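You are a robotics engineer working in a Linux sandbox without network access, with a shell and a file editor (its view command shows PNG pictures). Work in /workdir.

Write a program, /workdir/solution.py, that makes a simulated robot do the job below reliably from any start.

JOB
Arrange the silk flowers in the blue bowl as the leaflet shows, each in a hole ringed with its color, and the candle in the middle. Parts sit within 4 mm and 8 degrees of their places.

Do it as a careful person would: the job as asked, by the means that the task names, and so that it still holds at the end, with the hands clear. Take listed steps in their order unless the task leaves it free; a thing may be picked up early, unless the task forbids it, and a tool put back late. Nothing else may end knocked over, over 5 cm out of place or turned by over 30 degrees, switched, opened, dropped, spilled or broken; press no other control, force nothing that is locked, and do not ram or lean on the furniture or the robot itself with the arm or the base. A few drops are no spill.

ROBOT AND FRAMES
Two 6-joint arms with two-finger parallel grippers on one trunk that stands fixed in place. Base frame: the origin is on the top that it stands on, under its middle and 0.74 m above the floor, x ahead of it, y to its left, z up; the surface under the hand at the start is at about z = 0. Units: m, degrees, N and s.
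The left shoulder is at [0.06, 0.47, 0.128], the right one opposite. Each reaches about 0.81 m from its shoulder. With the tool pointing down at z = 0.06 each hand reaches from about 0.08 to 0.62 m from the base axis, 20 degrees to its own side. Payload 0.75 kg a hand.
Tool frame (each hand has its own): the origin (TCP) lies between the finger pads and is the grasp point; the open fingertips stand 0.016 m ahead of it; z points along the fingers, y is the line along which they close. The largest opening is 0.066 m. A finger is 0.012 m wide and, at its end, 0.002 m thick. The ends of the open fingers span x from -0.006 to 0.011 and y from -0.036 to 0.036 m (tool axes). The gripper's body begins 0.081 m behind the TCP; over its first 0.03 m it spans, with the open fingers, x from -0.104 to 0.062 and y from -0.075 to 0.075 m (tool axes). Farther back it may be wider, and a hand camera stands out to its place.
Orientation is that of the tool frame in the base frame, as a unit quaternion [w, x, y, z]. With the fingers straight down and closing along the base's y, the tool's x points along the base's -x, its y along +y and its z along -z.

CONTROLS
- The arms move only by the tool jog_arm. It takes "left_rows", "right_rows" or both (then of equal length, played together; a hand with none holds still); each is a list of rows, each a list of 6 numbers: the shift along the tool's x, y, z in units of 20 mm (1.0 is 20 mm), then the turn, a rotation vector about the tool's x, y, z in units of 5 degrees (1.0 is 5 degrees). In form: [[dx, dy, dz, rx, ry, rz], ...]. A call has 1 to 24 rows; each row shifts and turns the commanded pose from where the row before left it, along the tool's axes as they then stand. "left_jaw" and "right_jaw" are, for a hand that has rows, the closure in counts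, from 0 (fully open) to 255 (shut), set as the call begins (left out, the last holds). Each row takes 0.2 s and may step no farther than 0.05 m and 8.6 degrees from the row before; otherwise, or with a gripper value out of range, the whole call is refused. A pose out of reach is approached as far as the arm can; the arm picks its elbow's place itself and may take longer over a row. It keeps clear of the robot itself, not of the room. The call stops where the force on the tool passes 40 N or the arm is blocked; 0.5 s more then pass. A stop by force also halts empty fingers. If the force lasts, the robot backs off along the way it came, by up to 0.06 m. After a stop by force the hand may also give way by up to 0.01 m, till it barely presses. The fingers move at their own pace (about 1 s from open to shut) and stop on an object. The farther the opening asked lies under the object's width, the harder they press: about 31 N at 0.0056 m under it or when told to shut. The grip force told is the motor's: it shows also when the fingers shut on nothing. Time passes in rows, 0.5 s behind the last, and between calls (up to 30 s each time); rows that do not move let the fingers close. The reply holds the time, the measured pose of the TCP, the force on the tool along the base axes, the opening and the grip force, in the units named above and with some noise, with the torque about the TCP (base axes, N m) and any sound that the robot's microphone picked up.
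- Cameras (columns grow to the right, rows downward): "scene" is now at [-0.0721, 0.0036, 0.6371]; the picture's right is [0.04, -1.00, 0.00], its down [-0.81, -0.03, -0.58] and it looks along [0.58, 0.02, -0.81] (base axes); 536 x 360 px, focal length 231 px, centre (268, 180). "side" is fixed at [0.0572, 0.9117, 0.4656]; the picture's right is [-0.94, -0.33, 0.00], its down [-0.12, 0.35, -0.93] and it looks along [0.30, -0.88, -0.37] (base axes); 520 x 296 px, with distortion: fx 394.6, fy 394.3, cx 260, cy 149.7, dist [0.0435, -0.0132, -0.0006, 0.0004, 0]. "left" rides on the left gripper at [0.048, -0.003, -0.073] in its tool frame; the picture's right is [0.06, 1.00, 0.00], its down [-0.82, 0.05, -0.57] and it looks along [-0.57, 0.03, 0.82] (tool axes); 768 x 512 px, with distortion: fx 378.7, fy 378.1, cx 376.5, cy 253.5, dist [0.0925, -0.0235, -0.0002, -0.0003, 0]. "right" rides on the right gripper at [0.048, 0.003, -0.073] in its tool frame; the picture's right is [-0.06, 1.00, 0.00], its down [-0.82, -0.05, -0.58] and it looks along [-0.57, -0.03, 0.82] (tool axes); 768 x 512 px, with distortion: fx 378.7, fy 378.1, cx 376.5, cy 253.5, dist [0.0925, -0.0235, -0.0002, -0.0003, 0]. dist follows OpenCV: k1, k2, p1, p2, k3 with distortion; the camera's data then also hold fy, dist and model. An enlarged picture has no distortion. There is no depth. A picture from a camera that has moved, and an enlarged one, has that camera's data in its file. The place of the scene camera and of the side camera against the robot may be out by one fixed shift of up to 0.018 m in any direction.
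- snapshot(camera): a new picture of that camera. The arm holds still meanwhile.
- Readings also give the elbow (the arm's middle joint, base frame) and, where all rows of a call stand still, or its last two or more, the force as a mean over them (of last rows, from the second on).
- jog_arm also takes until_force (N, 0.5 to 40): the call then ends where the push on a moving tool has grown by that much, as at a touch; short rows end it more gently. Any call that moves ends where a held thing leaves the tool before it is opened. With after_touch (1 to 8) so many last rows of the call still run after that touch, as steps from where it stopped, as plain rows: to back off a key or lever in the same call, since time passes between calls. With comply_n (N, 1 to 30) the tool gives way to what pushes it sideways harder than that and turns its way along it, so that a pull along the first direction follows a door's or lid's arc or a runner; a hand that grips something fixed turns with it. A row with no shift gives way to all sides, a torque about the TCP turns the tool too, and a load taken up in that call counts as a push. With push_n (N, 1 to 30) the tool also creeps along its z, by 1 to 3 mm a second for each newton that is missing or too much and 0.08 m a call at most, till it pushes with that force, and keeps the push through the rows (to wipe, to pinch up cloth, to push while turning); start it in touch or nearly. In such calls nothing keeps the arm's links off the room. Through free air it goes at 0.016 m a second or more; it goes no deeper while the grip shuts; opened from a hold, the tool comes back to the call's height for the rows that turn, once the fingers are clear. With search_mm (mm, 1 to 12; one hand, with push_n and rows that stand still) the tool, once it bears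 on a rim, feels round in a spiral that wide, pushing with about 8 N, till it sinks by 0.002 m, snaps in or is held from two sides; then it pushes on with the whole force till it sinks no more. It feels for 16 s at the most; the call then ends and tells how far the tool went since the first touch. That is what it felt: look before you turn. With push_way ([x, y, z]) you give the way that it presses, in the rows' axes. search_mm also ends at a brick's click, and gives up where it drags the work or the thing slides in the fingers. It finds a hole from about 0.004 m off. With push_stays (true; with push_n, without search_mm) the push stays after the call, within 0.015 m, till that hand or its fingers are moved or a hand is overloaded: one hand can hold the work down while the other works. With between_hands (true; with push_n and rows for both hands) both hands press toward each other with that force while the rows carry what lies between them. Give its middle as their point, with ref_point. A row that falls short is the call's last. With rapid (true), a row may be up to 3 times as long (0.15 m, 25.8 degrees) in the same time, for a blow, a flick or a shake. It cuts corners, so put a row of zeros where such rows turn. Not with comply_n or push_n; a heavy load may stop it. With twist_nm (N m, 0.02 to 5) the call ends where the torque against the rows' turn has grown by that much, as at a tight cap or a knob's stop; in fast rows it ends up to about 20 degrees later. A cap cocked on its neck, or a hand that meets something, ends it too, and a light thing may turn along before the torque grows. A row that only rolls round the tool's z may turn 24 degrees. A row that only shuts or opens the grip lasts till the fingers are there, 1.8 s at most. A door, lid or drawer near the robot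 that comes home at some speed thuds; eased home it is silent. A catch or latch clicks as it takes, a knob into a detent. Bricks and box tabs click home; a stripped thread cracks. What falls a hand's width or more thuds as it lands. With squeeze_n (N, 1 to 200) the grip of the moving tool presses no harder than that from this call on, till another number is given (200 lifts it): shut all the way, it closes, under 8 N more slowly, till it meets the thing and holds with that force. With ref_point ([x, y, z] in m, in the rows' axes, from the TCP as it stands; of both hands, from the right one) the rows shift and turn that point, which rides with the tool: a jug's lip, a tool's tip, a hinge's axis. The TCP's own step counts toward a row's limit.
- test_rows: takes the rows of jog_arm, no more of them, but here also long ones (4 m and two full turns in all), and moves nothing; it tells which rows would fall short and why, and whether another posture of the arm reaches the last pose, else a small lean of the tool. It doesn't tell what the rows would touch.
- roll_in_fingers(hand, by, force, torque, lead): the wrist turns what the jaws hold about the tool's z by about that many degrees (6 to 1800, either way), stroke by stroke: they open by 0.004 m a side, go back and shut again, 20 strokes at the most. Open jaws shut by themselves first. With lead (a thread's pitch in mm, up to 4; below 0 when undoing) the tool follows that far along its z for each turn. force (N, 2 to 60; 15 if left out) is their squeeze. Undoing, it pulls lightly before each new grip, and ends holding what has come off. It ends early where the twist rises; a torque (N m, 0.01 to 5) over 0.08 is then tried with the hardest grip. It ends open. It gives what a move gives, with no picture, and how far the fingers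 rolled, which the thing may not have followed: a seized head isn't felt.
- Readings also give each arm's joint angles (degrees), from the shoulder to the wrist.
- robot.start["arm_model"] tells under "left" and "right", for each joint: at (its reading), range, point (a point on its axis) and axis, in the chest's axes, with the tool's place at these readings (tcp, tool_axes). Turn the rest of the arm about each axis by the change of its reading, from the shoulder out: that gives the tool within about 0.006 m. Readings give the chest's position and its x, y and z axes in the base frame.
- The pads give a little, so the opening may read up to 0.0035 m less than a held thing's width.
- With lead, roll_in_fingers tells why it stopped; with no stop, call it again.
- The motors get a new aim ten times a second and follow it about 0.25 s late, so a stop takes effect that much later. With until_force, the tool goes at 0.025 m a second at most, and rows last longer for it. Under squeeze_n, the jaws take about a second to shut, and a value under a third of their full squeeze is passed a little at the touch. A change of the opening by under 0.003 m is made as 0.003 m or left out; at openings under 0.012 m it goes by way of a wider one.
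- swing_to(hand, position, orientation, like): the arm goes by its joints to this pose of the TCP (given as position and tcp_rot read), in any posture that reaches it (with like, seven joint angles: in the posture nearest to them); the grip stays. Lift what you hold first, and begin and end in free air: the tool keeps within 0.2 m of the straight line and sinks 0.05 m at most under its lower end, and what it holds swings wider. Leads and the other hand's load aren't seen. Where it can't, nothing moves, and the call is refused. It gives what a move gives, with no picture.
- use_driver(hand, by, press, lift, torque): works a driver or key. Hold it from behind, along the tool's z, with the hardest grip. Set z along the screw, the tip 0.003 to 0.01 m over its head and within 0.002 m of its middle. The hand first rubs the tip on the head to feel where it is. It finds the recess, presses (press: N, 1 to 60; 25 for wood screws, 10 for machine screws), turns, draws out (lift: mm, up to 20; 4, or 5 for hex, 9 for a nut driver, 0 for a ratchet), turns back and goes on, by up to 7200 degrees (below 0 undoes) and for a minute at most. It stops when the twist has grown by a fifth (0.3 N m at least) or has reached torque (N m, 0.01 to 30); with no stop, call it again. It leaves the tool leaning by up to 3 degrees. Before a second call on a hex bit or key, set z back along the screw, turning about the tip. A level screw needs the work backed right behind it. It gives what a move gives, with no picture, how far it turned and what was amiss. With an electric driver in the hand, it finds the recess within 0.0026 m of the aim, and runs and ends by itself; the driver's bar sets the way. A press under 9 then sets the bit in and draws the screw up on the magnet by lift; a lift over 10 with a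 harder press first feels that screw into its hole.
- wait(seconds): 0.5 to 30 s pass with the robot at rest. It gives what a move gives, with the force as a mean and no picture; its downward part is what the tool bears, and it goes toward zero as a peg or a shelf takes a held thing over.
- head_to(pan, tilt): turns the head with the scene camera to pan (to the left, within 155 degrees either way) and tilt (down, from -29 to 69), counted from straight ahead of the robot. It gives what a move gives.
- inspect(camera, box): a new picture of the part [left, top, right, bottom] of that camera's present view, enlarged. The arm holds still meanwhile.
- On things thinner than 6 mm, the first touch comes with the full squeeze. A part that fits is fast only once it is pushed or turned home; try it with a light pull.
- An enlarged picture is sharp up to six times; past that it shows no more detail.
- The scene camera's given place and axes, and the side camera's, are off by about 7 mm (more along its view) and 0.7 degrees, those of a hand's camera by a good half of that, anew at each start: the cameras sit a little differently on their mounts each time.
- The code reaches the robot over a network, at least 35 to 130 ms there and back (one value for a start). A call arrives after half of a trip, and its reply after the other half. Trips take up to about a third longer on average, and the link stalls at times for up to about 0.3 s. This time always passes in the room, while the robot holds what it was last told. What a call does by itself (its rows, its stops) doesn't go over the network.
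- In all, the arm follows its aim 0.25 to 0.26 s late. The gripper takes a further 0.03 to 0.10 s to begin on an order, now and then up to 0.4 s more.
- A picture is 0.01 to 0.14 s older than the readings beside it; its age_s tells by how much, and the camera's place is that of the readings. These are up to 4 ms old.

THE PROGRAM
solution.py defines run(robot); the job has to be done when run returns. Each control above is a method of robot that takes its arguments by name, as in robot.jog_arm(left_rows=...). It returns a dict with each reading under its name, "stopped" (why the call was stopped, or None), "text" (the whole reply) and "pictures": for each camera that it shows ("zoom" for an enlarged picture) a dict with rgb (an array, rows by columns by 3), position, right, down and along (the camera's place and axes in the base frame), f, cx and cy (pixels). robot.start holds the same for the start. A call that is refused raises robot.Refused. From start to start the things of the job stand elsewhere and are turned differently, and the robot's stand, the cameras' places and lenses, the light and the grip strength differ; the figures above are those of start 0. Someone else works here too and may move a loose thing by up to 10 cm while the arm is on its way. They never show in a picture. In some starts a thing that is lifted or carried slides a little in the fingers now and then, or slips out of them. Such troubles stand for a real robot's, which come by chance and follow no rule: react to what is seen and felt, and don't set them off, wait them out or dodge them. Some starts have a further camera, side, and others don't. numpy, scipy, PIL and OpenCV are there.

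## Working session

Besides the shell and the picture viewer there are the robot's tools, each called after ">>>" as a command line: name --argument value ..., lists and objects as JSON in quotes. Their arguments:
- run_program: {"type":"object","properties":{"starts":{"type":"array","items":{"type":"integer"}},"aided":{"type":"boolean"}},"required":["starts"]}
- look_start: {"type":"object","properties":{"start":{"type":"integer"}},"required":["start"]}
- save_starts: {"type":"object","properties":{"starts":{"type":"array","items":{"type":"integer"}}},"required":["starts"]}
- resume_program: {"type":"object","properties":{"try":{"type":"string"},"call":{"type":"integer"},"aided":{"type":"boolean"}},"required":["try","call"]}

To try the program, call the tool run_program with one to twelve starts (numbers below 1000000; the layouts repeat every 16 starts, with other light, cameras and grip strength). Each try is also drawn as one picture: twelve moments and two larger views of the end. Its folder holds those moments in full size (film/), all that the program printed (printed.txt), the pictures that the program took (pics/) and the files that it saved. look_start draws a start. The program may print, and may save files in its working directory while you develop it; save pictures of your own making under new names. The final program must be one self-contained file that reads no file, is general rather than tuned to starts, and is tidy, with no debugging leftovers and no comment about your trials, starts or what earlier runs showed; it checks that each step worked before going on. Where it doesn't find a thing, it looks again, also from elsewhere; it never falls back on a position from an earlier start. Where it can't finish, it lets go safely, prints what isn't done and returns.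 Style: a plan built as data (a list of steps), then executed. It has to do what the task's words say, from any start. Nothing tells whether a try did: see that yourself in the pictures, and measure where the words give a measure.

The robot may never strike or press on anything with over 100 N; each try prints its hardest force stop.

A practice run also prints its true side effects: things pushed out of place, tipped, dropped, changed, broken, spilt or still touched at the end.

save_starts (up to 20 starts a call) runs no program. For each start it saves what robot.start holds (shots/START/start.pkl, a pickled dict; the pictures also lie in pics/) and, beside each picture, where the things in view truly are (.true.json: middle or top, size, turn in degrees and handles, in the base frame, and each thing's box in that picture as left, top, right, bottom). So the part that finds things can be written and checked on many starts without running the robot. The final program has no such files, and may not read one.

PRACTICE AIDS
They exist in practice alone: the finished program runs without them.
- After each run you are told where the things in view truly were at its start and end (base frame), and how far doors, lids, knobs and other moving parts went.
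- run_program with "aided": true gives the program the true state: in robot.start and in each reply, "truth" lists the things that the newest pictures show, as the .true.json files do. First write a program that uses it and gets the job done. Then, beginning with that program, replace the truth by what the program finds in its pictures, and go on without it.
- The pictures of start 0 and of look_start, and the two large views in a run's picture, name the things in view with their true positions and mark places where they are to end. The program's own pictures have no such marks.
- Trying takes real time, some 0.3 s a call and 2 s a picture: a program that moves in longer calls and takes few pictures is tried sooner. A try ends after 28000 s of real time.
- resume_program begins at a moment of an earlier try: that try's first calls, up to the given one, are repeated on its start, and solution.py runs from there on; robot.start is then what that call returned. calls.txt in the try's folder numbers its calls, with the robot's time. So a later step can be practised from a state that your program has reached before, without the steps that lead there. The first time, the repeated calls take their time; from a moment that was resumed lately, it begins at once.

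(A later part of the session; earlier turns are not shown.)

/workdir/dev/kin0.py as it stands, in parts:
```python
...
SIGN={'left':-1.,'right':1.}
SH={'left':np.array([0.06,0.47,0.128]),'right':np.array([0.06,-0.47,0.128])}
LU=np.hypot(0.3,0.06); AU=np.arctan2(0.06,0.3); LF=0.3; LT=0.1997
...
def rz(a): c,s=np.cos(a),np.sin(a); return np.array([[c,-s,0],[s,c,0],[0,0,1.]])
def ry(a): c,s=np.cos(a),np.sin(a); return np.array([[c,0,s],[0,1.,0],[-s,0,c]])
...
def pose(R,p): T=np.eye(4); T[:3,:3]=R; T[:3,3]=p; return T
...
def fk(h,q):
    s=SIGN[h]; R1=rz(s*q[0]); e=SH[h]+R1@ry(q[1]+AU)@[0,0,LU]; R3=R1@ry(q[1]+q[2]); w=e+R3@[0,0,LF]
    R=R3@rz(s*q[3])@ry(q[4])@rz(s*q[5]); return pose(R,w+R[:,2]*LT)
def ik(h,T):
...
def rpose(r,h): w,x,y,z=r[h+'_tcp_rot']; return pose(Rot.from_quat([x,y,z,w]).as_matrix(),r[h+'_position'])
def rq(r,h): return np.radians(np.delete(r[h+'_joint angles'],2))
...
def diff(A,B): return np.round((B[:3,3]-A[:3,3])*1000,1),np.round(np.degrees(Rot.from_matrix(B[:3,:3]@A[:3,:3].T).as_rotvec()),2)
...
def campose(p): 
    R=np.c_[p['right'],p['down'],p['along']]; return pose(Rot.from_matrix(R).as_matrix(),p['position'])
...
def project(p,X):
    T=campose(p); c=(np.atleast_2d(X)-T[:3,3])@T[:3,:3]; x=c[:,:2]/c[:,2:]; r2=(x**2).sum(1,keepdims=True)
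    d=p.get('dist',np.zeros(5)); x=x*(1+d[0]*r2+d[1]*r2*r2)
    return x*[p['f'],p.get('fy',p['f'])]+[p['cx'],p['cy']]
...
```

>>> run_program --starts '[10,9,26]' --aided true

```text
start 10: the program ran to its end; ended at 123 s after 88 calls; force stops 0; side effects: none; picture: runs/005_start10/film.png
truly, at the start (base frame, m): footed bowl middle [0.423, 0.072, 0.036], turned 13.0 degrees; flower frog middle [0.19, 0.105, 0.027], turned 63.0 degrees; white silk chrysanthemum middle [0.355, -0.45, 0.016], turned 36.0 degrees; red silk rose middle [0.522, -0.256, 0.013], turned -114.0 degrees; white silk chrysanthemum middle [0.241, 0.329, 0.016], turned -12.0 degrees; red silk rose middle [0.137, -0.027, 0.013], turned 62.0 degrees; white silk chrysanthemum middle [0.348, 0.279, 0.016], turned -101.0 degrees; red silk rose middle [0.277, -0.232, 0.032], turned 71.0 degrees; yellow silk tulip middle [0.188, -0.096, 0.011], turned 45.0 degrees; yellow silk tulip middle [0.466, -0.085, 0.011], turned -101.0 degrees; yellow silk tulip middle [0.474, -0.383, 0.011], turned 156.0 degrees; taper candle middle [0.443, 0.417, 0.102], turned -91.0 degrees; stem holder middle [0.324, -0.258, 0.018], turned -94.0 degrees; stem holder middle [0.434, -0.265, 0.018], turned -94.0 degrees; stem holder middle [0.442, 0.349, 0.018], turned -91.0 degrees; centerpiece leaflet middle [0.677, 0.121, 0.133], turned -91.0 degrees
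truly, at the end (base frame, m): footed bowl middle [0.423, 0.072, 0.036], turned 13.0 degrees; flower frog middle [0.19, 0.105, 0.027], turned 63.0 degrees; white silk chrysanthemum middle [0.355, -0.45, 0.016], turned 36.0 degrees; red silk rose middle [0.522, -0.256, 0.013], turned -114.0 degrees; white silk chrysanthemum middle [0.241, 0.329, 0.016], turned -12.0 degrees; red silk rose middle [0.137, -0.027, 0.013], turned 62.0 degrees; white silk chrysanthemum middle [0.348, 0.279, 0.016], turned -101.0 degrees; red silk rose middle [0.277, -0.232, 0.032], turned 71.0 degrees; yellow silk tulip middle [0.188, -0.096, 0.011], turned 45.0 degrees; yellow silk tulip middle [0.466, -0.085, 0.011], turned -101.0 degrees; yellow silk tulip middle [0.474, -0.383, 0.011], turned 156.0 degrees; taper candle middle [0.443, 0.417, 0.102], turned -91.0 degrees; stem holder middle [0.442, 0.349, 0.018], turned -91.0 degrees; stem holder middle [0.324, -0.258, 0.018], turned -94.0 degrees; stem holder middle [0.434, -0.265, 0.018], turned -94.0 degrees
.4  -0.44 -0.3 ]
pic right cal 1.3
right q [71. 41. 39. 14. 93. 79.] dq [ 0.1 -0.   0.3 -0.2 -0.1 -0.2] err [-1.1 -0.  -1.8] [-0.16 -0.21  0.27]
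pic right cal 0.9
right q [50. 44. 44. 49. 95. 92.] dq [ 0.2  0.3 -1.6 -0.7  0.2  0.2] err [1.6 1.4 3.4] [ 0.24 -1.24  0.18]
pic right cal 1.1
right q [ 42.  46.  48.  58.  94. 125.] dq [ 0.1  0.3 -1.4 -0.3  0.3 -0.3] err [0.5 1.3 3.2] [ 0.53 -1.02  0.46]
pic right cal 1.2
right q [66.  4. 97. 24. 56.  8.] dq [ 0.1  1.  -0.6 -0.5  0.4  0.7] err [ 1.5  1.2 -4.9] [-0.81  0.18 -0.3 ]
pic right cal 1.3
right q [ 66.  37.  41.  20.  89. 147.] dq [ 0.  -0.   0.2 -0.3 -0.1 -0.6] err [ 0.5 -0.9 -0.5] [-0.08 -0.45  0.42]
pic right cal 1.1
right q [76. 34. 58.  5. 74. 90.] dq [-0.1  2.1 -1.5 -0.4  0.8  0.5] err [  3.2   1.9 -11.3] [-1.45  0.02 -0.47]
pic right cal 1.4
right q [ 48.  52.  23.  49. 102. 140.] dq [-0.1  1.8 -3.2 -0.3  1.3  1. ] err [ 2.2 -1.  -2.1] [-0.57 -0.28  0.01]
pic right cal 1.1
right q [ 71.  35.  32.  15.  98. 106.] dq [-0.   0.9  0.4 -0.  -0.2  0. ] err [  1.6   1.8 -10.5] [-1.    0.28 -0.4 ]
pic right cal 1.4
right q [ 65.  28.  68.  26.  69. 107.] dq [ 0.3  0.8 -0.1 -1.   0.  -0.1] err [-0.5 -0.4 -9. ] [-1.2  -0.57  0.51]
pic right cal 1.1
right q [ 68.  15. 100.  36.  33. 120.] dq [-0.2  1.  -0.7 -1.1  0.6  0.4] err [ 3.   0.  -6.3] [-1.12 -0.24  0.21]
pic right cal 1.1
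right q [ 63.  10.  82.  24.  60. 158.] dq [ 0.3  1.   0.2 -0.5  0.  -0.1] err [ -1.2   0.7 -10.6] [-1.34  0.04  0.41]
pic right cal 1.0
right q [67. 38. 48. 21. 87. 55.] dq [-0.1  0.1 -0.1 -0.2  0.1  0.6] err [ 2.  -1.3 -0.7] [-0.48 -0.12 -0.68]
pic right cal 1.4
right q [ 74.  24.  73.   7.  60. 151.] dq [-0.1  1.5 -0.8 -0.5  0.2 -0.4] err [ 3.5  1.6 -9.7] [-1.1  -0.38  0.22]
pic right cal 1.1
right q [ 66.  33.  50.  19.  82. 156.] dq [-0.   0.8 -1.3 -0.8  0.8 -0.4] err [ 2.5  0.1 -1.4] [-0.62 -0.74  0.53]
pic right cal 1.1
right q [ 56.  -2. 131.  96.  27. 143.] dq [-0.2  0.9 -1.1 -1.2  0.3  0.1] err [ 2.4  3.1 -0.2] [-0.16 -0.56  0.72]
pic right cal 1.5
right q [ 65.  34.  41.  18.  89. 163.] dq [-0.3  0.3 -0.7  0.1  0.4 -0.3] err [ 2.7 -0.8  0.7] [-0.09 -0.04  0.12]
pic right cal 1.1
right q [74. 36. 48.  9. 86. 65.] dq [-0.2  0.4 -0.9 -0.5  0.5  0.2] err [2.9 0.3 1. ] [-0.21 -0.45 -0.28]
pic right cal 1.3
right q [74. -6. 67.  5. 93. 32.] dq [ 0.6  0.8 -0.9 -0.5  0.   0.8] err [-1.   4.8 -0.3] [-0.04 -0.17 -0.38]
right q [  0. -25.  85.   0. 100.   0.] dq [-1.5  0.8 -0.4  1.7 -0.2 -0.9] err [ 4.5 -1.1 -1.2] [1.15 0.08 0.09]

start 9: the program ran to its end; ended at 136 s after 88 calls; force stops 0; side effects: none; picture: runs/005_start9/film.png
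truly, at the start (base frame, m): footed bowl middle [0.375, 0.053, 0.036], turned -91.0 degrees; flower frog middle [0.197, 0.195, 0.027], turned -125.0 degrees; white silk chrysanthemum middle [0.144, -0.254, 0.016], turned -90.0 degrees; red silk rose middle [0.619, -0.313, 0.013], turned 158.0 degrees; white silk chrysanthemum middle [0.505, 0.037, 0.016], turned 95.0 degrees; red silk rose middle [0.193, -0.009, 0.013], turned -77.0 degrees; white silk chrysanthemum middle [0.333, 0.346, 0.016], turned 79.0 degrees; red silk rose middle [0.212, -0.366, 0.013], turned 119.0 degrees; yellow silk tulip middle [0.526, 0.14, 0.011], turned 12.0 degrees; yellow silk tulip middle [0.267, 0.041, 0.011], turned 10.0 degrees; yellow silk tulip middle [0.502, -0.296, 0.011], turned 11.0 degrees; taper candle middle [0.436, 0.445, 0.102], turned -90.0 degrees; stem holder middle [0.31, -0.23, 0.018], turned -90.0 degrees; stem holder middle [0.42, -0.23, 0.018], turned -90.0 degrees; stem holder middle [0.437, 0.377, 0.018], turned -90.0 degrees; centerpiece leaflet middle [0.683, 0.022, 0.133], turned -91.0 degrees
truly, at the end (base frame, m): footed bowl middle [0.375, 0.053, 0.036], turned -91.0 degrees; flower frog middle [0.197, 0.195, 0.027], turned -125.0 degrees; white silk chrysanthemum middle [0.144, -0.254, 0.016], turned -90.0 degrees; red silk rose middle [0.619, -0.313, 0.013], turned 158.0 degrees; white silk chrysanthemum middle [0.505, 0.037, 0.016], turned 95.0 degrees; red silk rose middle [0.193, -0.009, 0.013], turned -77.0 degrees; white silk chrysanthemum middle [0.333, 0.346, 0.016], turned 79.0 degrees; red silk rose middle [0.212, -0.366, 0.013], turned 119.0 degrees; yellow silk tulip middle [0.526, 0.14, 0.011], turned 12.0 degrees; yellow silk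 tulip middle [0.267, 0.041, 0.011], turned 10.0 degrees; yellow silk tulip middle [0.502, -0.296, 0.011], turned 11.0 degrees; taper candle middle [0.436, 0.445, 0.102], turned -90.0 degrees; stem holder middle [0.437, 0.377, 0.018], turned -90.0 degrees; stem holder middle [0.31, -0.23, 0.018], turned -90.0 degrees; stem holder middle [0.42, -0.23, 0.018], turned -90.0 degrees
ht cal 1.0
right q [66. 51. 29. 28. 86. 43.] dq [ 0.2  0.6 -1.6 -0.4  1.   0.9] err [-1.8  0.6  1.7] [-0.4  -0.12 -0.26]
pic right cal 1.1
right q [56. 31. 57. 42. 80. 40.] dq [-0.2  0.9 -0.3 -0.5  0.4 -0.1] err [ 2.3 -0.8 -8. ] [-1.03  0.01  0.16]
pic right cal 1.0
right q [ 58.  24.  70.  29.  66. -82.] dq [-0.4  1.2 -0.6  0.1  0.1  0.3] err [ 4.3  0.8 -7.3] [-0.62  0.76 -0.66]
pic right cal 1.2
right q [70. 21. 73. 20. 61. 15.] dq [-0.3  1.   0.  -0.3 -0.1 -0.4] err [  3.4  -0.2 -10.1] [-0.91 -0.08 -0.05]
pic right cal 1.0
right q [ 71.  31.  74.  27.  40. 132.] dq [-0.3 -0.2 -0.4 -0.4  0.3 -0.6] err [ 4.5 -0.6  4.7] [ 0.28 -0.71  0.24]
pic right cal 1.3
right q [ 67.  30.  53.  21.  68. 166.] dq [ 0.2  0.7  1.5 -0.1 -0.9 -0.8] err [ -1.3   0.7 -15.8] [-1.15  0.13  0.56]
pic right cal 0.9
right q [ 76.  52.  23.   6.  82. 155.] dq [-0.2 -0.9  1.9 -0.  -0.8  0.1] err [ 1.5 -2.3  0.4] [-0.11  0.14 -0.33]
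pic right cal 1.0
right q [ 63.  11. 114.  92.  21. 152.] dq [ 0.2  1.2 -0.3  1.5  0.2 -1.8] err [-1.8  3.  -7.1] [-0.17  0.14  0.64]
pic right cal 1.2
right q [ 58.  31.  64.  44.  63. 123.] dq [ 0.1 -0.2  0.1  0.2  0.2  0.5] err [-2.3 -0.6  2.2] [-0.07  0.5  -0.06]
pic right cal 0.9
right q [ 82.  34.  53.  -7.  63. 164.] dq [ 0.3 -0.3  0.4  0.2  0.2 -0.4] err [-3.7 -2.   0.1] [-0.36  0.1   0.46]
pic right cal 1.0
right q [79. 28. 67.  2. 57. 41.] dq [ 0.5  1.2 -0.4 -0.7  0.3  0.5] err [-2.5  1.4 -9.2] [-1.06 -0.21  0.  ]
pic right cal 1.1
right q [ 76.  25.  80.  10.  34. 148.] dq [ 0.3  1.3 -0.8 -0.4  0.4 -0.6] err [-2.4  2.6 -8.6] [-1.03 -0.56  0.92]
pic right cal 1.3
right q [68. 16. 77. 22. 63. 10.] dq [ 0.3  0.8  0.5 -0.3  0.1  0.1] err [ -2.3  -0.6 -10.4] [-1.35  0.2   0.18]
pic right cal 1.5
right q [ 61.  22.  78.  30.  55. -90.] dq [ 0.2 -0.2 -0.6 -0.4  0.5  0.3] err [-1.5  0.5  4.8] [ 0.12 -0.19  0.26]
pic right cal 1.0
right q [  67.   20.   73.   20.   52. -167.] dq [-0.2  0.9  0.5 -0.3 -0.   0.2] err [  2.5  -1.5 -12.8] [-1.44  0.42 -0.35]
pic right cal 1.2
right q [ 73.  23.  77.  11.  50. -28.] dq [-0.4 -0.1 -0.4 -0.4  0.  -0.4] err [ 4.4 -0.1  4.9] [ 0.45 -0.71  0.09]
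pic right cal 1.3
right q [59. 17. 95. 63. 43. 76.] dq [ 0.3  1.  -0.4 -0.1  0.3 -0.9] err [-2.3  1.9 -6.6] [-0.42 -0.33  0.97]
pic right cal 1.1
right q [ 59. -15.  90.  31.  71.  38.] dq [ 0.2  0.1  1.1 -0.1 -0.8  0.2] err [-0.2  1.2 -6.7] [-0.3   0.44 -0.37]
right q [  0. -25.  85.   0. 100.   0.] dq [-2.5  0.5  0.8  2.5 -0.2 -1.7] err [ 2.  -2.6 -6.6] [1.56 1.   0.39]

start 26: the program ran to its end; ended at 124 s after 88 calls; force stops 0; side effects: none; picture: runs/005_start26/film.png
truly, at the start (base frame, m): footed bowl middle [0.423, 0.072, 0.036], turned 13.0 degrees; flower frog middle [0.19, 0.105, 0.027], turned 63.0 degrees; white silk chrysanthemum middle [0.355, -0.45, 0.016], turned 36.0 degrees; red silk rose middle [0.522, -0.256, 0.013], turned -114.0 degrees; white silk chrysanthemum middle [0.241, 0.329, 0.016], turned -12.0 degrees; red silk rose middle [0.137, -0.027, 0.013], turned 62.0 degrees; white silk chrysanthemum middle [0.348, 0.279, 0.016], turned -101.0 degrees; red silk rose middle [0.277, -0.232, 0.032], turned 71.0 degrees; yellow silk tulip middle [0.188, -0.096, 0.011], turned 45.0 degrees; yellow silk tulip middle [0.466, -0.085, 0.011], turned -101.0 degrees; yellow silk tulip middle [0.474, -0.383, 0.011], turned 156.0 degrees; taper candle middle [0.443, 0.417, 0.102], turned -91.0 degrees; stem holder middle [0.324, -0.258, 0.018], turned -94.0 degrees; stem holder middle [0.434, -0.265, 0.018], turned -94.0 degrees; stem holder middle [0.442, 0.349, 0.018], turned -91.0 degrees; centerpiece leaflet middle [0.677, 0.121, 0.133], turned -91.0 degrees
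truly, at the end (base frame, m): footed bowl middle [0.423, 0.072, 0.036], turned 13.0 degrees; flower frog middle [0.19, 0.105, 0.027], turned 63.0 degrees; white silk chrysanthemum middle [0.355, -0.45, 0.016], turned 36.0 degrees; red silk rose middle [0.522, -0.256, 0.013], turned -114.0 degrees; white silk chrysanthemum middle [0.241, 0.329, 0.016], turned -12.0 degrees; red silk rose middle [0.137, -0.027, 0.013], turned 62.0 degrees; white silk chrysanthemum middle [0.348, 0.279, 0.016], turned -101.0 degrees; red silk rose middle [0.277, -0.232, 0.032], turned 71.0 degrees; yellow silk tulip middle [0.188, -0.096, 0.011], turned 45.0 degrees; yellow silk tulip middle [0.466, -0.085, 0.011], turned -101.0 degrees; yellow silk tulip middle [0.474, -0.383, 0.011], turned 156.0 degrees; taper candle middle [0.443, 0.417, 0.102], turned -91.0 degrees; stem holder middle [0.442, 0.349, 0.018], turned -91.0 degrees; stem holder middle [0.324, -0.258, 0.018], turned -94.0 degrees; stem holder middle [0.434, -0.265, 0.018], turned -94.0 degrees
.6  -0.31]
pic right cal 1.0
right q [72. 41. 39. 14. 93. 79.] dq [ 0.3  0.7 -1.1 -0.2  0.7 -0.3] err [-1.8  0.4 -0.7] [-0.34 -0.21  0.58]
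pic right cal 1.1
right q [50. 44. 44. 49. 95. 92.] dq [ 0.1  0.5 -1.9 -0.7  0.5  0.4] err [2.1 1.3 3.6] [ 0.17 -1.12  0.12]
pic right cal 1.1
right q [ 42.  46.  48.  58.  94. 125.] dq [ 0.1 -0.  -0.9 -0.2  0.2 -0.1] err [-0.3  0.9  3.8] [ 0.3  -0.83  0.49]
pic right cal 1.1
right q [66.  4. 97. 24. 55.  8.] dq [-0.2  0.9 -0.3 -0.1  0.1  0. ] err [ 2.   0.8 -5.2] [-0.67  0.28 -0.28]
pic right cal 1.3
right q [ 66.  37.  41.  20.  89. 147.] dq [ 0.   0.3 -0.7 -0.3  0.8 -0.2] err [ 0.2 -1.7  0.2] [-0.52 -0.18  0.38]
pic right cal 1.0
right q [76. 34. 58.  5. 74. 90.] dq [-0.1  1.5 -0.7 -0.2  0.4  0.3] err [  2.    0.2 -11. ] [-1.3   0.11 -0.39]
pic right cal 1.2
right q [ 48.  52.  23.  49. 102. 141.] dq [-0.   2.3 -4.3  0.   1.7  1.5] err [ 0.9  0.2 -1.7] [-0.5  -0.13  0.29]
pic right cal 1.1
right q [ 71.  35.  32.  14.  99. 106.] dq [ 0.2  1.2 -0.2 -0.4  0.   0.5] err [  0.3   2.6 -10.5] [-1.26  0.08 -0.43]
pic right cal 1.4
right q [ 65.  28.  68.  26.  69. 107.] dq [ 0.1  1.  -0.6 -0.8  0.7  0. ] err [ 0.8 -0.8 -7.5] [-1.38 -0.16  0.44]
pic right cal 1.2
right q [ 68.  15. 100.  36.  33. 120.] dq [-0.3  0.9 -0.5 -1.1  0.4 -0.2] err [ 3.3 -1.  -6.3] [-1.09 -0.67  0.58]
pic right cal 1.1
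right q [ 63.  10.  82.  24.  61. 158.] dq [ 0.4  0.4  1.2 -0.3 -0.6 -0.4] err [ -3.3  -0.7 -10.9] [-1.05 -0.02  0.55]
pic right cal 1.0
right q [67. 38. 48. 21. 87. 55.] dq [-0.2 -0.   0.1 -0.3 -0.1  0.5] err [ 2.  -1.1 -0.1] [-0.26 -0.17 -0.77]
pic right cal 1.3
right q [ 74.  24.  73.   7.  61. 151.] dq [-0.2  1.2 -0.5 -0.1  0.4 -0.5] err [ 2.1  0.4 -9.3] [-1.25  0.03  0.42]
pic right cal 1.0
right q [ 66.  33.  50.  19.  82. 157.] dq [ 0.1 -0.6  1.2 -0.7 -0.5 -0.4] err [-0.2 -2.7 -1.5] [-0.33 -0.81  0.27]
pic right cal 1.2
right q [ 56.  -2. 131.  96.  27. 143.] dq [ 0.6  0.9 -0.5  0.4 -0.2 -1. ] err [-2.   3.6 -3. ] [-0.31 -0.43  0.62]
pic right cal 1.5
right q [ 65.  34.  40.  18.  89. 163.] dq [-0.2 -0.2  0.3 -0.1  0.1 -0.3] err [ 1.3 -1.9  0.1] [-0.13 -0.14 -0.04]
pic right cal 1.0
right q [74. 36. 48.  9. 86. 65.] dq [ 0.  -0.1 -0.5 -0.4  0.2  0.7] err [1.2 0.2 4. ] [ 0.22 -0.33 -0.79]
pic right cal 1.4
right q [74. -6. 67.  4. 93. 33.] dq [ 0.5  0.2  0.2 -0.4 -0.3  0.6] err [-1.8  1.9 -2.2] [-0.05 -0.02 -0.3 ]
right q [  0. -25.  85.   0. 100.   0.] dq [-1.7  0.3 -0.1  1.8  0.  -0.9] err [ 1.  -1.5 -0.6] [ 1.28  0.08 -0.01]
```

```bash
cd /workdir/runs/005_start10; ls -l --time-style=full-iso ../005*/log.pkl; python3 - <<'E'
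import sys; sys.path.insert(0,'/workdir/dev')
from kin0 import *
L=pickle.load(open('log.pkl','rb'))
fr=np.array([0.19,0.105,0.03])
ims=[]
for l in L[2:]:
    p=l['pic']; u=project(p,fr)[0]; d=np.linalg.norm(p['position']-fr); w=0.1*p['f']/d
    M=np.array([[150/w,0,150-u[0]*150/w],[0,150/w,150-u[1]*150/w]])
    im=cv2.warpAffine(p['rgb'][...,::-1],M,(300,300),flags=cv2.INTER_CUBIC); cv2.drawMarker(im,(150,150),(255,0,255),0,8); ims.append(im)
ims=ims[:10]+ims[20:25]
cv2.imwrite('/tmp/a.png',np.vstack([np.hstack(ims[k:k+5]) for k in range(0,15,5)]))
E
```

```text
-rw-r--r-- 1 agent agent 48598064 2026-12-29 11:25:28.945387658 +0000 ../005_start10/log.pkl
-rw-r--r-- 1 agent agent 48598366 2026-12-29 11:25:27.453387604 +0000 ../005_start26/log.pkl
-rw-r--r-- 1 agent agent 48592237 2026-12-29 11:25:35.929387914 +0000 ../005_start9/log.pkl
```

View /tmp/a.png

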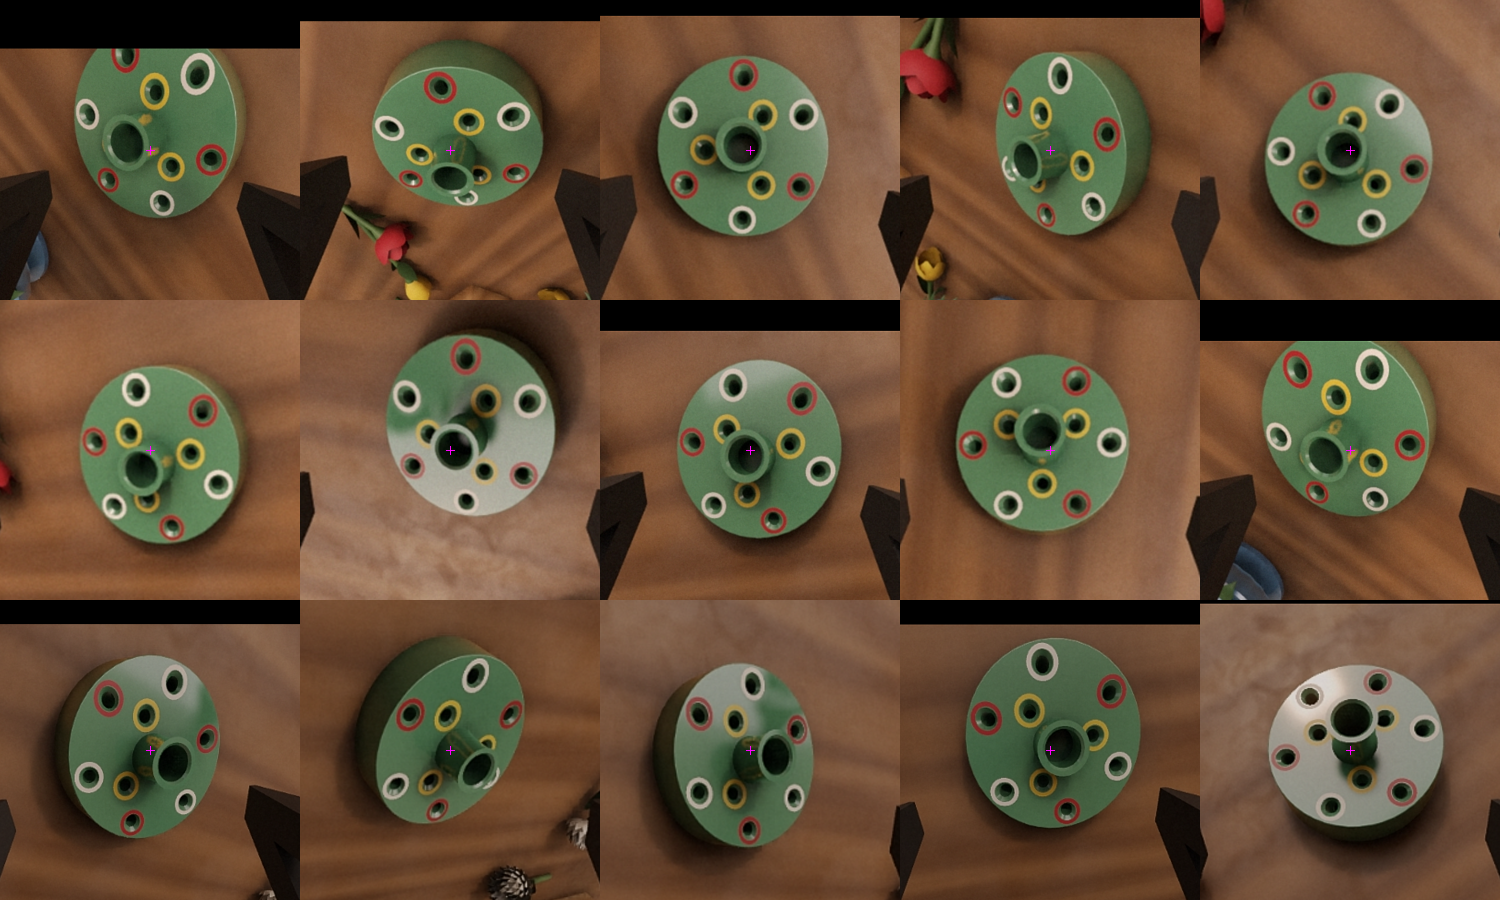

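```bash
cd /workdir/dev && cat > an1.py <<'E'
from kin0 import *
from scipy.optimize import least_squares
import sys
def rectify(p,T,half,res):
    g=np.arange(-half,half+res/2,res); X,Y=np.meshgrid(g,g); P=np.c_[X.ravel(),Y.ravel(),0*X.ravel()]@T[:3,:3].T+T[:3,3]
    u=project(p,P).reshape(len(g),len(g),2).astype(np.float32)
    return cv2.remap(p['rgb'].astype(np.float32),u[...,0]-0.5,u[...,1]-0.5,cv2.INTER_LINEAR,borderValue=(40,60,40)),g
def ringk(res,a=0.006,b=0.0085):
    g=np.arange(-24,25)*0.0005; g=np.arange(-int(0.0105/res),int(0.0105/res)+1)*res; r=np.hypot(*np.meshgrid(g,g))
    k=np.clip((r-a)/res+.5,0,1)*np.clip((b-r)/res+.5,0,1); m=((r<0.0105)&(r>0.004))
    return k.astype(np.float32),m.astype(np.float32)
def model(ro=0.043,ri=0.025,off=30):
    a=np.radians([0,120,240,60,180,300,off,off+120,off+240]); r=np.array([ro]*6+[ri]*3); return np.c_[r*np.cos(a),r*np.sin(a),0*a]
M=model()
def feat(im): return np.log((im[...,0]+15)/(im[...,1]+15))
def detect(p,c,yaw=None):
    T=pose(np.eye(3),c); res=0.001; im,g=rectify(p,T,0.1,res); k,m=ringk(res); f=feat(im)
    n=cv2.matchTemplate(f,k,cv2.TM_CCOEFF_NORMED,mask=m); n=np.nan_to_num(np.pad(n,len(k)//2),posinf=0,neginf=0); n=cv2.dilate(n,np.ones((3,3)))
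    red=cv2.filter2D(f,-1,k/k.sum()); best=(-9,)
    for y in (np.radians(np.arange(0,120,2.)) if yaw is None else [yaw]):
      for sc in (0.94,0.97,1,1.03,1.06):
        o=np.round((M@rz(y).T)[:,:2]*sc/res).astype(int); S=sum(n[100-35+b:100+36+b,100-35+a:100+36+a] for a,b in o)
        i,j=np.unravel_index(S.argmax(),S.shape)
        if S[i,j]>best[0]: best=(S[i,j],y,sc,(j-35)*res,(i-35)*res)
    _,y,sc,dx,dy=best; W=M@rz(y).T*sc+c+[dx,dy,0]; out=[]
    res=0.00025; k,m=ringk(res)
    for i,w in enumerate(W):
        im,g=rectify(p,pose(np.eye(3),w),0.014,res); f=feat(im); n=cv2.matchTemplate(f,k,cv2.TM_CCOEFF_NORMED,mask=m); n=np.nan_to_num(n,posinf=0,neginf=0)
        a,b=np.unravel_index(n.argmax(),n.shape)
        if 0<a<len(n)-1 and 0<b<len(n)-1 and n[a,b]>0.6:
            pk=lambda l,c,r:0.5*(l-r)/(l-2*c+r)
            d=(np.array([b+pk(*n[a,b-1:b+2]),a+pk(*n[a-1:a+2,b])])-(len(n)-1)/2)*res
            out.append((i,project(p,w+[d[0],d[1],0])[0],n[a,b]))
    return y,out
if __name__=='__main__':
  D={}
  for s in (10,9,26):
    L=pickle.load(open(f'../runs/005_start{s}/log.pkl','rb')); fr=[t for t in L[0]['truth'] if 'frog' in t['name']][0]; c=np.array(fr['centre']); c[2]=0.03
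    y0,o=detect(L[1]['pic'],c); print(s,'yaw',np.degrees(y0),fr['yaw'],len(o))
    obs=[]
    for l in L[1:]:
        y,o=detect(l['pic'],c); 
        if abs((y-y0+np.pi/3)%(2*np.pi/3)-np.pi/3)>0.2: print('bad yaw',np.degrees(y)); continue
        y=y0+(y-y0+np.pi/3)%(2*np.pi/3)-np.pi/3; y,o=detect(l['pic'],c,y)
        pic={k:v for k,v in l['pic'].items() if k!='rgb'}
        obs.append(dict(cam=l['cam'],pic=pic,state=l['state'],o=o))
    print([len(o['o']) for o in obs]); D[s]=dict(c=c,yaw=y0,tyaw=fr['yaw'],obs=obs)
  pickle.dump(D,open('cal.pkl','wb'))
E
python3 an1.py
```

```text
10 yaw 64.0 63.0 8
[8, 7, 7, 9, 7, 8, 8, 7, 9, 8, 8, 8, 8, 5, 8, 8, 8, 8, 9, 9, 5, 7, 7, 7, 8, 4, 0, 7, 7, 6, 0, 8, 7, 6, 6, 7, 7, 6, 5, 5, 8]
9 yaw 114.00000000000001 -125.0 8
[8, 1, 2, 3, 0, 0, 2, 7, 4, 8, 0, 6, 2, 8, 6, 4, 3, 7, 8, 3, 5, 7, 8, 8, 7, 6, 5, 9, 7, 7, 9, 3, 5, 8, 7, 8, 8, 6, 6, 7, 6]
26 yaw 64.0 63.0 8
[8, 8, 9, 7, 8, 8, 7, 9, 8, 8, 8, 8, 7, 5, 8, 8, 8, 8, 9, 9, 7, 7, 7, 7, 8, 4, 3, 7, 6, 6, 0, 8, 7, 6, 6, 7, 6, 6, 5, 6, 8]
```

```bash
cd /workdir/dev && cat > an2.py <<'E'
from an1 import *
np.set_printoptions(precision=2,suppress=True,linewidth=170)
D=pickle.load(open('cal.pkl','rb'))
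def se3(x): return pose(Rot.from_rotvec(x[3:6]).as_matrix(),x[:3])
def proj(p,T,X):
    c=(X-T[:3,3])@T[:3,:3]; x=c[:,:2]/c[:,2:]; r2=(x**2).sum(1,keepdims=True); d=p.get('dist',np.zeros(5)); x=x*(1+d[0]*r2+d[1]*r2*r2)
    return x*[p['f'],p.get('fy',p['f'])]+[p['cx'],p['cy']]
def pnp(o,W):
    i=[a[0] for a in o['o']]; U=np.array([a[1] for a in o['o']]); T0=campose(o['pic'])
    r=least_squares(lambda x:(proj(o['pic'],T0@se3(x),W[i])-U).ravel(),np.zeros(6),x_scale=0.01); return T0@se3(r.x),r.fun
if __name__=='__main__':
  d=D[10]; good=[o for o in d['obs'][1:] if len(o['o'])>=7]
  def f(x): return np.concatenate([pnp(o,model(0.043,x[0],x[1])@rz(d['yaw']).T+d['c'])[1] for o in good[::2]])
  r=least_squares(f,[0.025,30],diff_step=1e-3,x_scale=[0.001,1]); print(r.x*[1000,1],r.fun.std())
  for s in (10,26):
    d=D[s]; W=model(0.043,*r.x)@rz(np.radians(63)).T+d['c']
    for o in d['obs'][1:]:
        if len(o['o'])<7: continue
        T,e=pnp(o,W); h=o['cam']; Tt=rpose(o['state'],h); T0=campose(o['pic']); Ttrue=T@np.linalg.inv(T0)@Tt
        dp,dr=diff(Tt,Ttrue); print(s,h[0],np.degrees(rq(o['state'],h)).round(0),'tcp',dp,'rot',dr,'rot tool',Tt[:3,:3].T@dr,round(e.std(),2)) if s==10 else 0
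  # radial profile and mean picture
  L=pickle.load(open('../runs/005_start10/log.pkl','rb')); d=D[10]; W=model(0.043,*r.x)@rz(np.radians(63)).T+d['c']; ims=[]
  for o in good:
    l=[l for l in L if np.allclose(l['pic']['position'],o['pic']['position'])][0]; T,e=pnp(o,W); p=dict(l['pic'],position=T[:3,3],right=T[:3,0],down=T[:3,1],along=T[:3,2])
    ims.append(rectify(p,pose(rz(np.radians(63)),d['c']),0.06,0.0002)[0])
  m=np.median(ims,0); cv2.imwrite('/tmp/a.png',m[::-1,:,::-1])
  print('x profile'); 
  for i in range(450,600,3): print(round((i-300)*0.2,1),m[300,i].round(0),end='; ')
E
python3 an2.py
```

```text
[24.17 30.02] 0.10246337524551939
10 l [ 82. -14. 130. -20.  40. 136.] tcp [ 6.9  6.2 -0.9] rot [ 0.77  1.58 -0.05] rot tool [-1.61  0.61 -0.35] 0.05
10 l [ 64. -18. 130.  10.  47. -12.] tcp [ 0.5 -1.1  0.8] rot [ 0.66  1.86 -0.71] rot tool [ 1.66  1.28 -0.02] 0.06
10 l [ 56. -10. 111.  21.  66. 111.] tcp [ 2.6  3.2 -1.5] rot [-0.7   2.09 -1.33] rot tool [-1.88  1.68  0.52] 0.13
10 l [ 60. -38. 148.  29.  33.  46.] tcp [ 4.5 -1.4 -0.2] rot [-0.27  1.74 -1.21] rot tool [ 0.1   2.11 -0.29] 0.05
10 l [ 44.  -8. 105.  31.  81.  77.] tcp [ 2.7 -0.4 -0.4] rot [-0.92  1.98 -1.65] rot tool [-1.17  2.31  0.89] 0.1
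10 l [ 55. -18. 107.  19.  82.  36.] tcp [ 2.2 -1.1 -2.1] rot [-0.26  2.03 -1.68] rot tool [0.75 2.35 0.97] 0.08
10 l [  71.   34.   44.   -7.  119. -112.] tcp [-3.   7.9 -0.8] rot [ 0.28  2.18 -1.34] rot tool [ 0.24 -1.67  1.94] 0.1
10 l [55.  6. 96. 20. 83. 31.] tcp [ 1.8 -0.5  1.4] rot [-0.47  2.42 -1.34] rot tool [0.92 2.41 1.09] 0.19
10 l [ 60. -29. 126.  15.  52. 144.] tcp [ 1.9  3.4 -4.3] rot [-0.33  1.59 -1.22] rot tool [-1.98  0.42  0.11] 0.12
10 l [ 85. -10. 120. -17.  54. 119.] tcp [ 6.2  5.8 -0.7] rot [ 0.83  1.91 -0.11] rot tool [-1.6   1.33 -0.17] 0.07
10 l [ 78.  21.  76.  -8. 100.   3.] tcp [ 0.4  2.2 -0. ] rot [ 1.21  2.48 -0.58] rot tool [1.77 1.69 1.4 ] 0.06
10 l [ 65.  10.  75.  -0. 102. -60.] tcp [-3.   1.1 -1.9] rot [ 0.89  2.1  -1.3 ] rot tool [ 2.14 -0.33  1.49] 0.09
10 l [ 63.  16.  73.   8. 105.  -0.] tcp [ 0.3 -0.1 -0.4] rot [ 0.45  2.78 -1.43] rot tool [1.92 1.84 1.7 ] 0.1
10 l [ 68.  18.  60.  -0. 116. -21.] tcp [-0.1  1.8 -3. ] rot [ 0.77  2.57 -1.47] rot tool [2.17 0.95 1.94] 0.06
10 l [44. 18. 92. 33. 91. 10.] tcp [ 1.9 -1.9  4.3] rot [-1.27  2.08 -1.3 ] rot tool [1.45 1.9  1.38] 0.16
10 l [ 72.  42.  44.   2. 123.  47.] tcp [3.1 4.  1.3] rot [ 0.27  3.16 -0.96] rot tool [0.49 2.39 2.25] 0.09
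10 l [ 63.  19.  74.  12. 100.  56.] tcp [3.6 3.  0.6] rot [-0.21  3.13 -1.23] rot tool [0.2  2.96 1.6 ] 0.12
10 l [ 53.   2. 106.  25.  71.  83.] tcp [3.3 1.1 1.4] rot [-0.56  2.45 -1.28] rot tool [-1.45  2.33  0.65] 0.16
10 r [62. 25. 74. 30. 71. 29.] tcp [-1.5  2.6 -5. ] rot [-0.43 -0.39  2.65] rot tool [ 0.88  1.15 -2.3 ] 0.09
10 r [ 80.  -6. 112.   4.  38.  61.] tcp [ 5.8  6.9 -7.6] rot [-1.41 -1.28  1.96] rot tool [ 1.14  0.53 -2.43] 0.08
10 r [50. 14. 84. 43. 77. 29.] tcp [-4.   5.7 -6.3] rot [ 0.13 -0.9   2.48] rot tool [ 0.92  0.79 -2.35] 0.12
10 r [72. 41. 39. 14. 93. 79.] tcp [ 3.7 -0.8 -6.7] rot [-0.8  -0.36  2.3 ] rot tool [ 1.21 -0.03 -2.14] 0.08
10 r [66.  5. 96. 23. 56.  8.] tcp [-0.6  5.2 -7. ] rot [-0.84 -0.54  2.64] rot tool [ 0.21  1.44 -2.42] 0.09
10 r [ 66.  36.  41.  20.  89. 146.] tcp [ 2.6 -2.9 -9.5] rot [-0.87 -1.07  2.42] rot tool [ 0.08 -1.43 -2.39] 0.12
10 r [ 71.  36.  33.  15.  98. 106.] tcp [ 4.4 -1.1 -9.9] rot [-0.96 -0.93  2.1 ] rot tool [ 0.95 -0.96 -2.09] 0.05
10 r [ 66.  29.  68.  25.  69. 106.] tcp [ 2.2  0.8 -6.1] rot [-1.13 -0.96  2.57] rot tool [ 1.28 -1.25 -2.36] 0.11
10 r [67. 38. 48. 21. 87. 55.] tcp [ 1.4  0.5 -5.4] rot [-0.78 -0.33  2.44] rot tool [ 1.38  0.52 -2.12] 0.08
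10 r [ 74.  25.  72.   7.  61. 151.] tcp [ 6.7 -1.3 -6.5] rot [-1.8  -0.63  2.16] rot tool [ 0.61 -1.71 -2.24] 0.08
10 r [74. 36. 47.  9. 87. 65.] tcp [ 3.9  0.  -6.1] rot [-1.21 -0.29  2.22] rot tool [ 1.38  0.36 -2.11] 0.09
x profile
30.0 [ 84. 112.  79.]; 30.6 [ 85. 113.  81.]; 31.2 [ 86. 116.  82.]; 31.8 [ 86. 118.  82.]; 32.4 [ 86. 116.  81.]; 33.0 [ 90. 117.  81.]; 33.6 [111. 123.  98.]; 34.2 [161. 163. 140.]; 34.8 [195. 185. 168.]; 35.4 [204. 190. 176.]; 36.0 [199. 187. 172.]; 36.6 [163. 157. 141.]; 37.2 [88. 91. 72.]; 37.8 [32. 34. 24.]; 38.4 [11. 21.  7.]; 39.0 [ 4. 11.  4.]; 39.6 [3. 9. 4.]; 40.2 [ 5. 12.  5.]; 40.8 [ 8. 13.  6.]; 41.4 [ 8. 15.  7.]; 42.0 [11. 20. 10.]; 42.6 [13. 22. 12.]; 43.2 [15. 25. 14.]; 43.8 [20. 32. 19.]; 44.4 [25. 38. 23.]; 45.0 [31. 49. 30.]; 45.6 [44. 64. 42.]; 46.2 [59. 80. 56.]; 46.8 [72. 97. 70.]; 47.4 [ 80. 104.  76.]; 48.0 [ 84. 106.  76.]; 48.6 [ 99. 114.  87.]; 49.2 [147. 146. 127.]; 49.8 [192. 185. 166.]; 50.4 [204. 190. 175.]; 51.0 [202. 189. 174.]; 51.6 [181. 177. 157.]; 52.2 [132. 135. 106.]; 52.8 [105. 114.  83.]; 53.4 [94. 93. 63.]; 54.0 [82. 71. 45.]; 54.6 [87. 60. 38.]; 55.2 [90. 60. 38.]; 55.8 [91. 61. 38.]; 56.4 [92. 61. 40.]; 57.0 [93. 63. 43.]; 57.6 [97. 64. 42.]; 58.2 [96. 64. 42.]; 58.8 [97. 65. 43.]; 59.4 [99. 67. 44.]; [ WARN:0@3.444] global loadsave.cpp:1063 imwrite_ Unsupported depth image for selected encoder is fallbacked to CV_8U.
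```

View /tmp/a.png

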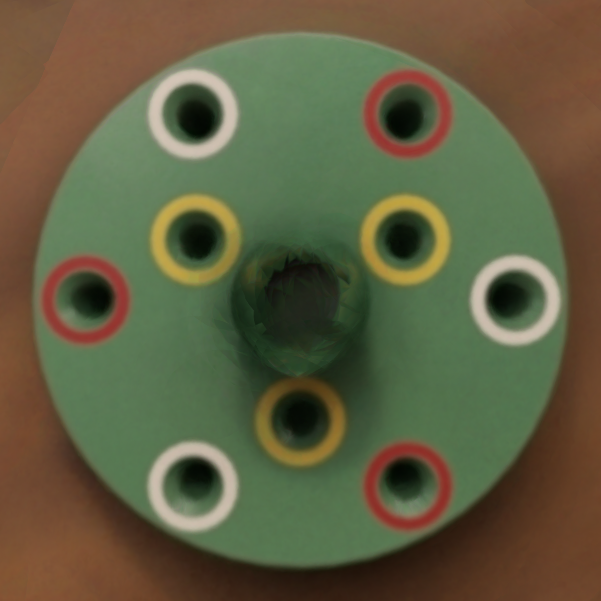

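```bash
cd /workdir/dev && sed -i 's/a=0.006,b=0.0085/a=0.0063,b=0.009/; s/0\.0105/0.0108/g; s/n\[a,b\]>0.6/n[a,b]>0.5/; s/ri=0.025/ri=0.02417/' an1.py && python3 an1.py && cat > an3.py <<'E'
from an2 import *
def frames(h,q):
    s=SIGN[h]; R1=rz(s*q[0]); e=SH[h]+R1@ry(q[1]+AU)@[0,0,LU]; R3=R1@ry(q[1]+q[2]); w=e+R3@[0,0,LF]; R4=R3@rz(s*q[3]); R5=R4@ry(q[4])
    ax=[np.array([0,0,s]),R1[:,1],R1[:,1],s*R3[:,2],R4[:,1],s*R5[:,2]]; pts=[SH[h],SH[h],e,w,w,w]; return ax,pts,e,w,R5[:,2],R5@rz(s*q[5])
def grav(h,q):
    ax,pts,e,w,z,R=frames(h,q); masses=[(1,0.8,SH[h]+0.7*(e-SH[h])),(2,0.75,(e+w)/2),(5,0.8,w+0.075*z-0.01*R[:,0])]
    return np.array([sum(np.dot(np.cross(c-pts[j],[0,0,-9.8*m]),ax[j]) for k,m,c in masses if k>=j) for j in range(6)])
def qof(st,h):
    return min(ik(h,rpose(st,h)),key=lambda q:np.abs(q-rq(st,h)).max())
def fit(s,names,show=True):
    d=D[s]; obs=[o for o in d['obs'][1:] if len(o['o'])>=6]
    for o in obs: o['q']=rq(o['state'],o['cam']); o['Tt']=rpose(o['state'],o['cam']); o['g']=grav(o['cam'],o['q']); o['Tc']=np.linalg.inv(o['Tt'])@campose(o['pic']); o['fk']=fk(o['cam'],o['q'])
    spec={'sc':(1,0.05),'z':(1,0.005),'xy':(3,0.001)}
    for h in 'lr':
        for n,k,sg in (('off',6,0.05),('g',6,0.01),('cam',6,0.01),('base',6,0.01),('sin',6,0.02),('cos',6,0.02),('gain',6,0.02)):
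            if n in names: spec[h+n]=(k,sg)
    idx={};n=0
    for k,(m,sg) in spec.items(): idx[k]=slice(n,n+m); n+=m
    sig=np.concatenate([[sg]*m for m,sg in spec.values()]); sig[idx['xy'].stop-1]=0.01
    def pred(x,o):
        h=o['cam']; g=lambda n:x[idx[h[0]+n]] if h[0]+n in idx else np.zeros(6)
        q=o['q']+g('off')+g('g')*o['g']+g('sin')*np.sin(o['q'])+g('cos')*np.cos(o['q'])+g('gain')*o['q']
        B=pose(np.eye(3),SH[h]); return B@se3(g('base'))@np.linalg.inv(B)@fk(h,q)@np.linalg.inv(o['fk'])@o['Tt']@o['Tc']@se3(g('cam'))
    def world(x): return M*(1+x[0])@rz(np.radians(d['tyaw'])+x[4]+np.round((d['yaw']-np.radians(d['tyaw']))/(2*np.pi/3))*2*np.pi/3).T+d['c']+[x[2],x[3],x[1]]
    def f(x):
        W=world(x); return np.concatenate([(proj(o['pic'],pred(x,o),W[[a[0] for a in o['o']]])-np.array([a[1] for a in o['o']])).ravel() for o in obs]+[x/sig*0.5])
    r=least_squares(f,np.zeros(n),x_scale=sig,loss='soft_l1'); x=r.x; E=[]
    for o in obs:
        T,e=pnp(o,world(x)); P=pred(x,o); c=np.r_[d['c'],1]
        if e.std()<0.25: E.append(np.r_[(np.linalg.inv(T)@c-np.linalg.inv(P)@c)[:3]*1000,diff(P,T)[1]])
    print(s,names,'px',round(r.fun[:-n].std(),2),'err cam xyz mm, rot',np.std(E,0),'scale',round(1+x[0],4),'z',round(x[1]*1000,1))
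    if show:
        for k in spec:
            if len(k)>2: v=x[idx[k]]; print('   ',k,np.r_[v[:3]*1000,np.degrees(v[3:])] if k[1:] in('cam','base') else np.degrees(v))
if __name__=='__main__':
  for s in (10,26,9):
    fit(s,['off','cam'],False); fit(s,['off','cam','g'],True); fit(s,['off','cam','g','base'],False); fit(s,['off','cam','g','base','sin','cos'],False)
E
python3 an3.py
```

```text
10 yaw 64.0 63.0 9
[9, 8, 7, 9, 7, 9, 8, 7, 9, 9, 8, 9, 8, 5, 9, 9, 8, 8, 9, 9, 7, 8, 7, 8, 9, 8, 6, 7, 9, 9, 4, 9, 9, 8, 8, 8, 9, 9, 6, 9, 9]
9 yaw 114.00000000000001 -125.0 8
[8, 8, 8, 9, 6, 8, 8, 9, 7, 8, 4, 8, 8, 8, 9, 9, 9, 7, 9, 9, 9, 7, 9, 9, 9, 8, 7, 9, 9, 8, 9, 7, 8, 8, 7, 9, 9, 7, 8, 8, 8]
26 yaw 64.0 63.0 9
[9, 8, 9, 7, 9, 8, 7, 9, 9, 8, 9, 8, 7, 3, 9, 9, 8, 8, 9, 9, 7, 8, 7, 8, 9, 8, 6, 7, 9, 8, 4, 9, 9, 8, 8, 8, 9, 9, 6, 9, 9]
10 ['off', 'cam'] px 0.38 err cam xyz mm, rot [0.19 0.26 0.52 0.22 0.24 0.11] scale 1.0307 z -1.1
10 ['off', 'cam', 'g'] px 0.36 err cam xyz mm, rot [0.17 0.25 0.5  0.2  0.25 0.11] scale 1.0333 z -0.4
    loff [-0.38  0.04 -0.05  1.57  1.6  -1.39]
    lcam [-1.68  3.96 -3.01  0.43  0.15 -0.07]
    roff [ 0.01 -0.33 -0.13 -0.56  1.84 -2.04]
    rcam [ 1.82 -1.22  0.52 -0.04  0.39  0.01]
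10 ['off', 'cam', 'g', 'base'] px 0.35 err cam xyz mm, rot [0.17 0.24 0.49 0.2  0.23 0.1 ] scale 1.0335 z -0.3
10 ['off', 'cam', 'g', 'base', 'sin', 'cos'] px 0.29 err cam xyz mm, rot [0.14 0.19 0.43 0.2  0.21 0.12] scale 1.0335 z -0.2
26 ['off', 'cam'] px 0.34 err cam xyz mm, rot [0.18 0.26 0.46 0.26 0.3  0.11] scale 1.0369 z -0.7
26 ['off', 'cam', 'g'] px 0.31 err cam xyz mm, rot [0.16 0.24 0.41 0.24 0.31 0.11] scale 1.0374 z -1.4
    loff [-0.92 -0.15 -0.42  1.62  1.63 -1.85]
    lcam [  1.65  -2.22 -11.71   0.03  -0.1    0.15]
    roff [-0.15  0.1  -0.43 -0.66  1.79 -1.58]
    rcam [-0.43  3.08  0.78  0.26  0.58 -0.25]
26 ['off', 'cam', 'g', 'base'] px 0.3 err cam xyz mm, rot [0.16 0.24 0.42 0.21 0.28 0.07] scale 1.0381 z -0.5
26 ['off', 'cam', 'g', 'base', 'sin', 'cos'] px 0.26 err cam xyz mm, rot [0.14 0.19 0.38 0.24 0.28 0.07] scale 1.0361 z -0.2
9 ['off', 'cam'] px 0.37 err cam xyz mm, rot [0.2  0.2  0.48 0.36 0.42 0.11] scale 1.0351 z -0.7
9 ['off', 'cam', 'g'] px 0.36 err cam xyz mm, rot [0.19 0.2  0.49 0.35 0.41 0.11] scale 1.0351 z -1.3
    loff [ 2.16  0.83 -0.34 -3.32 -1.03 -0.16]
    lcam [ 0.25 -0.18  3.66  0.23 -0.13  0.01]
    roff [ 0.35 -0.08 -0.25 -0.61 -0.7  -2.14]
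    rcam [-2.62  2.14  4.99  0.23 -0.04 -0.14]
9 ['off', 'cam', 'g', 'base'] px 0.33 err cam xyz mm, rot [0.19 0.18 0.45 0.33 0.2  0.08] scale 1.0342 z -0.9
9 ['off', 'cam', 'g', 'base', 'sin', 'cos'] px 0.28 err cam xyz mm, rot [0.15 0.14 0.33 0.33 0.18 0.1 ] scale 1.0368 z -1.1
```

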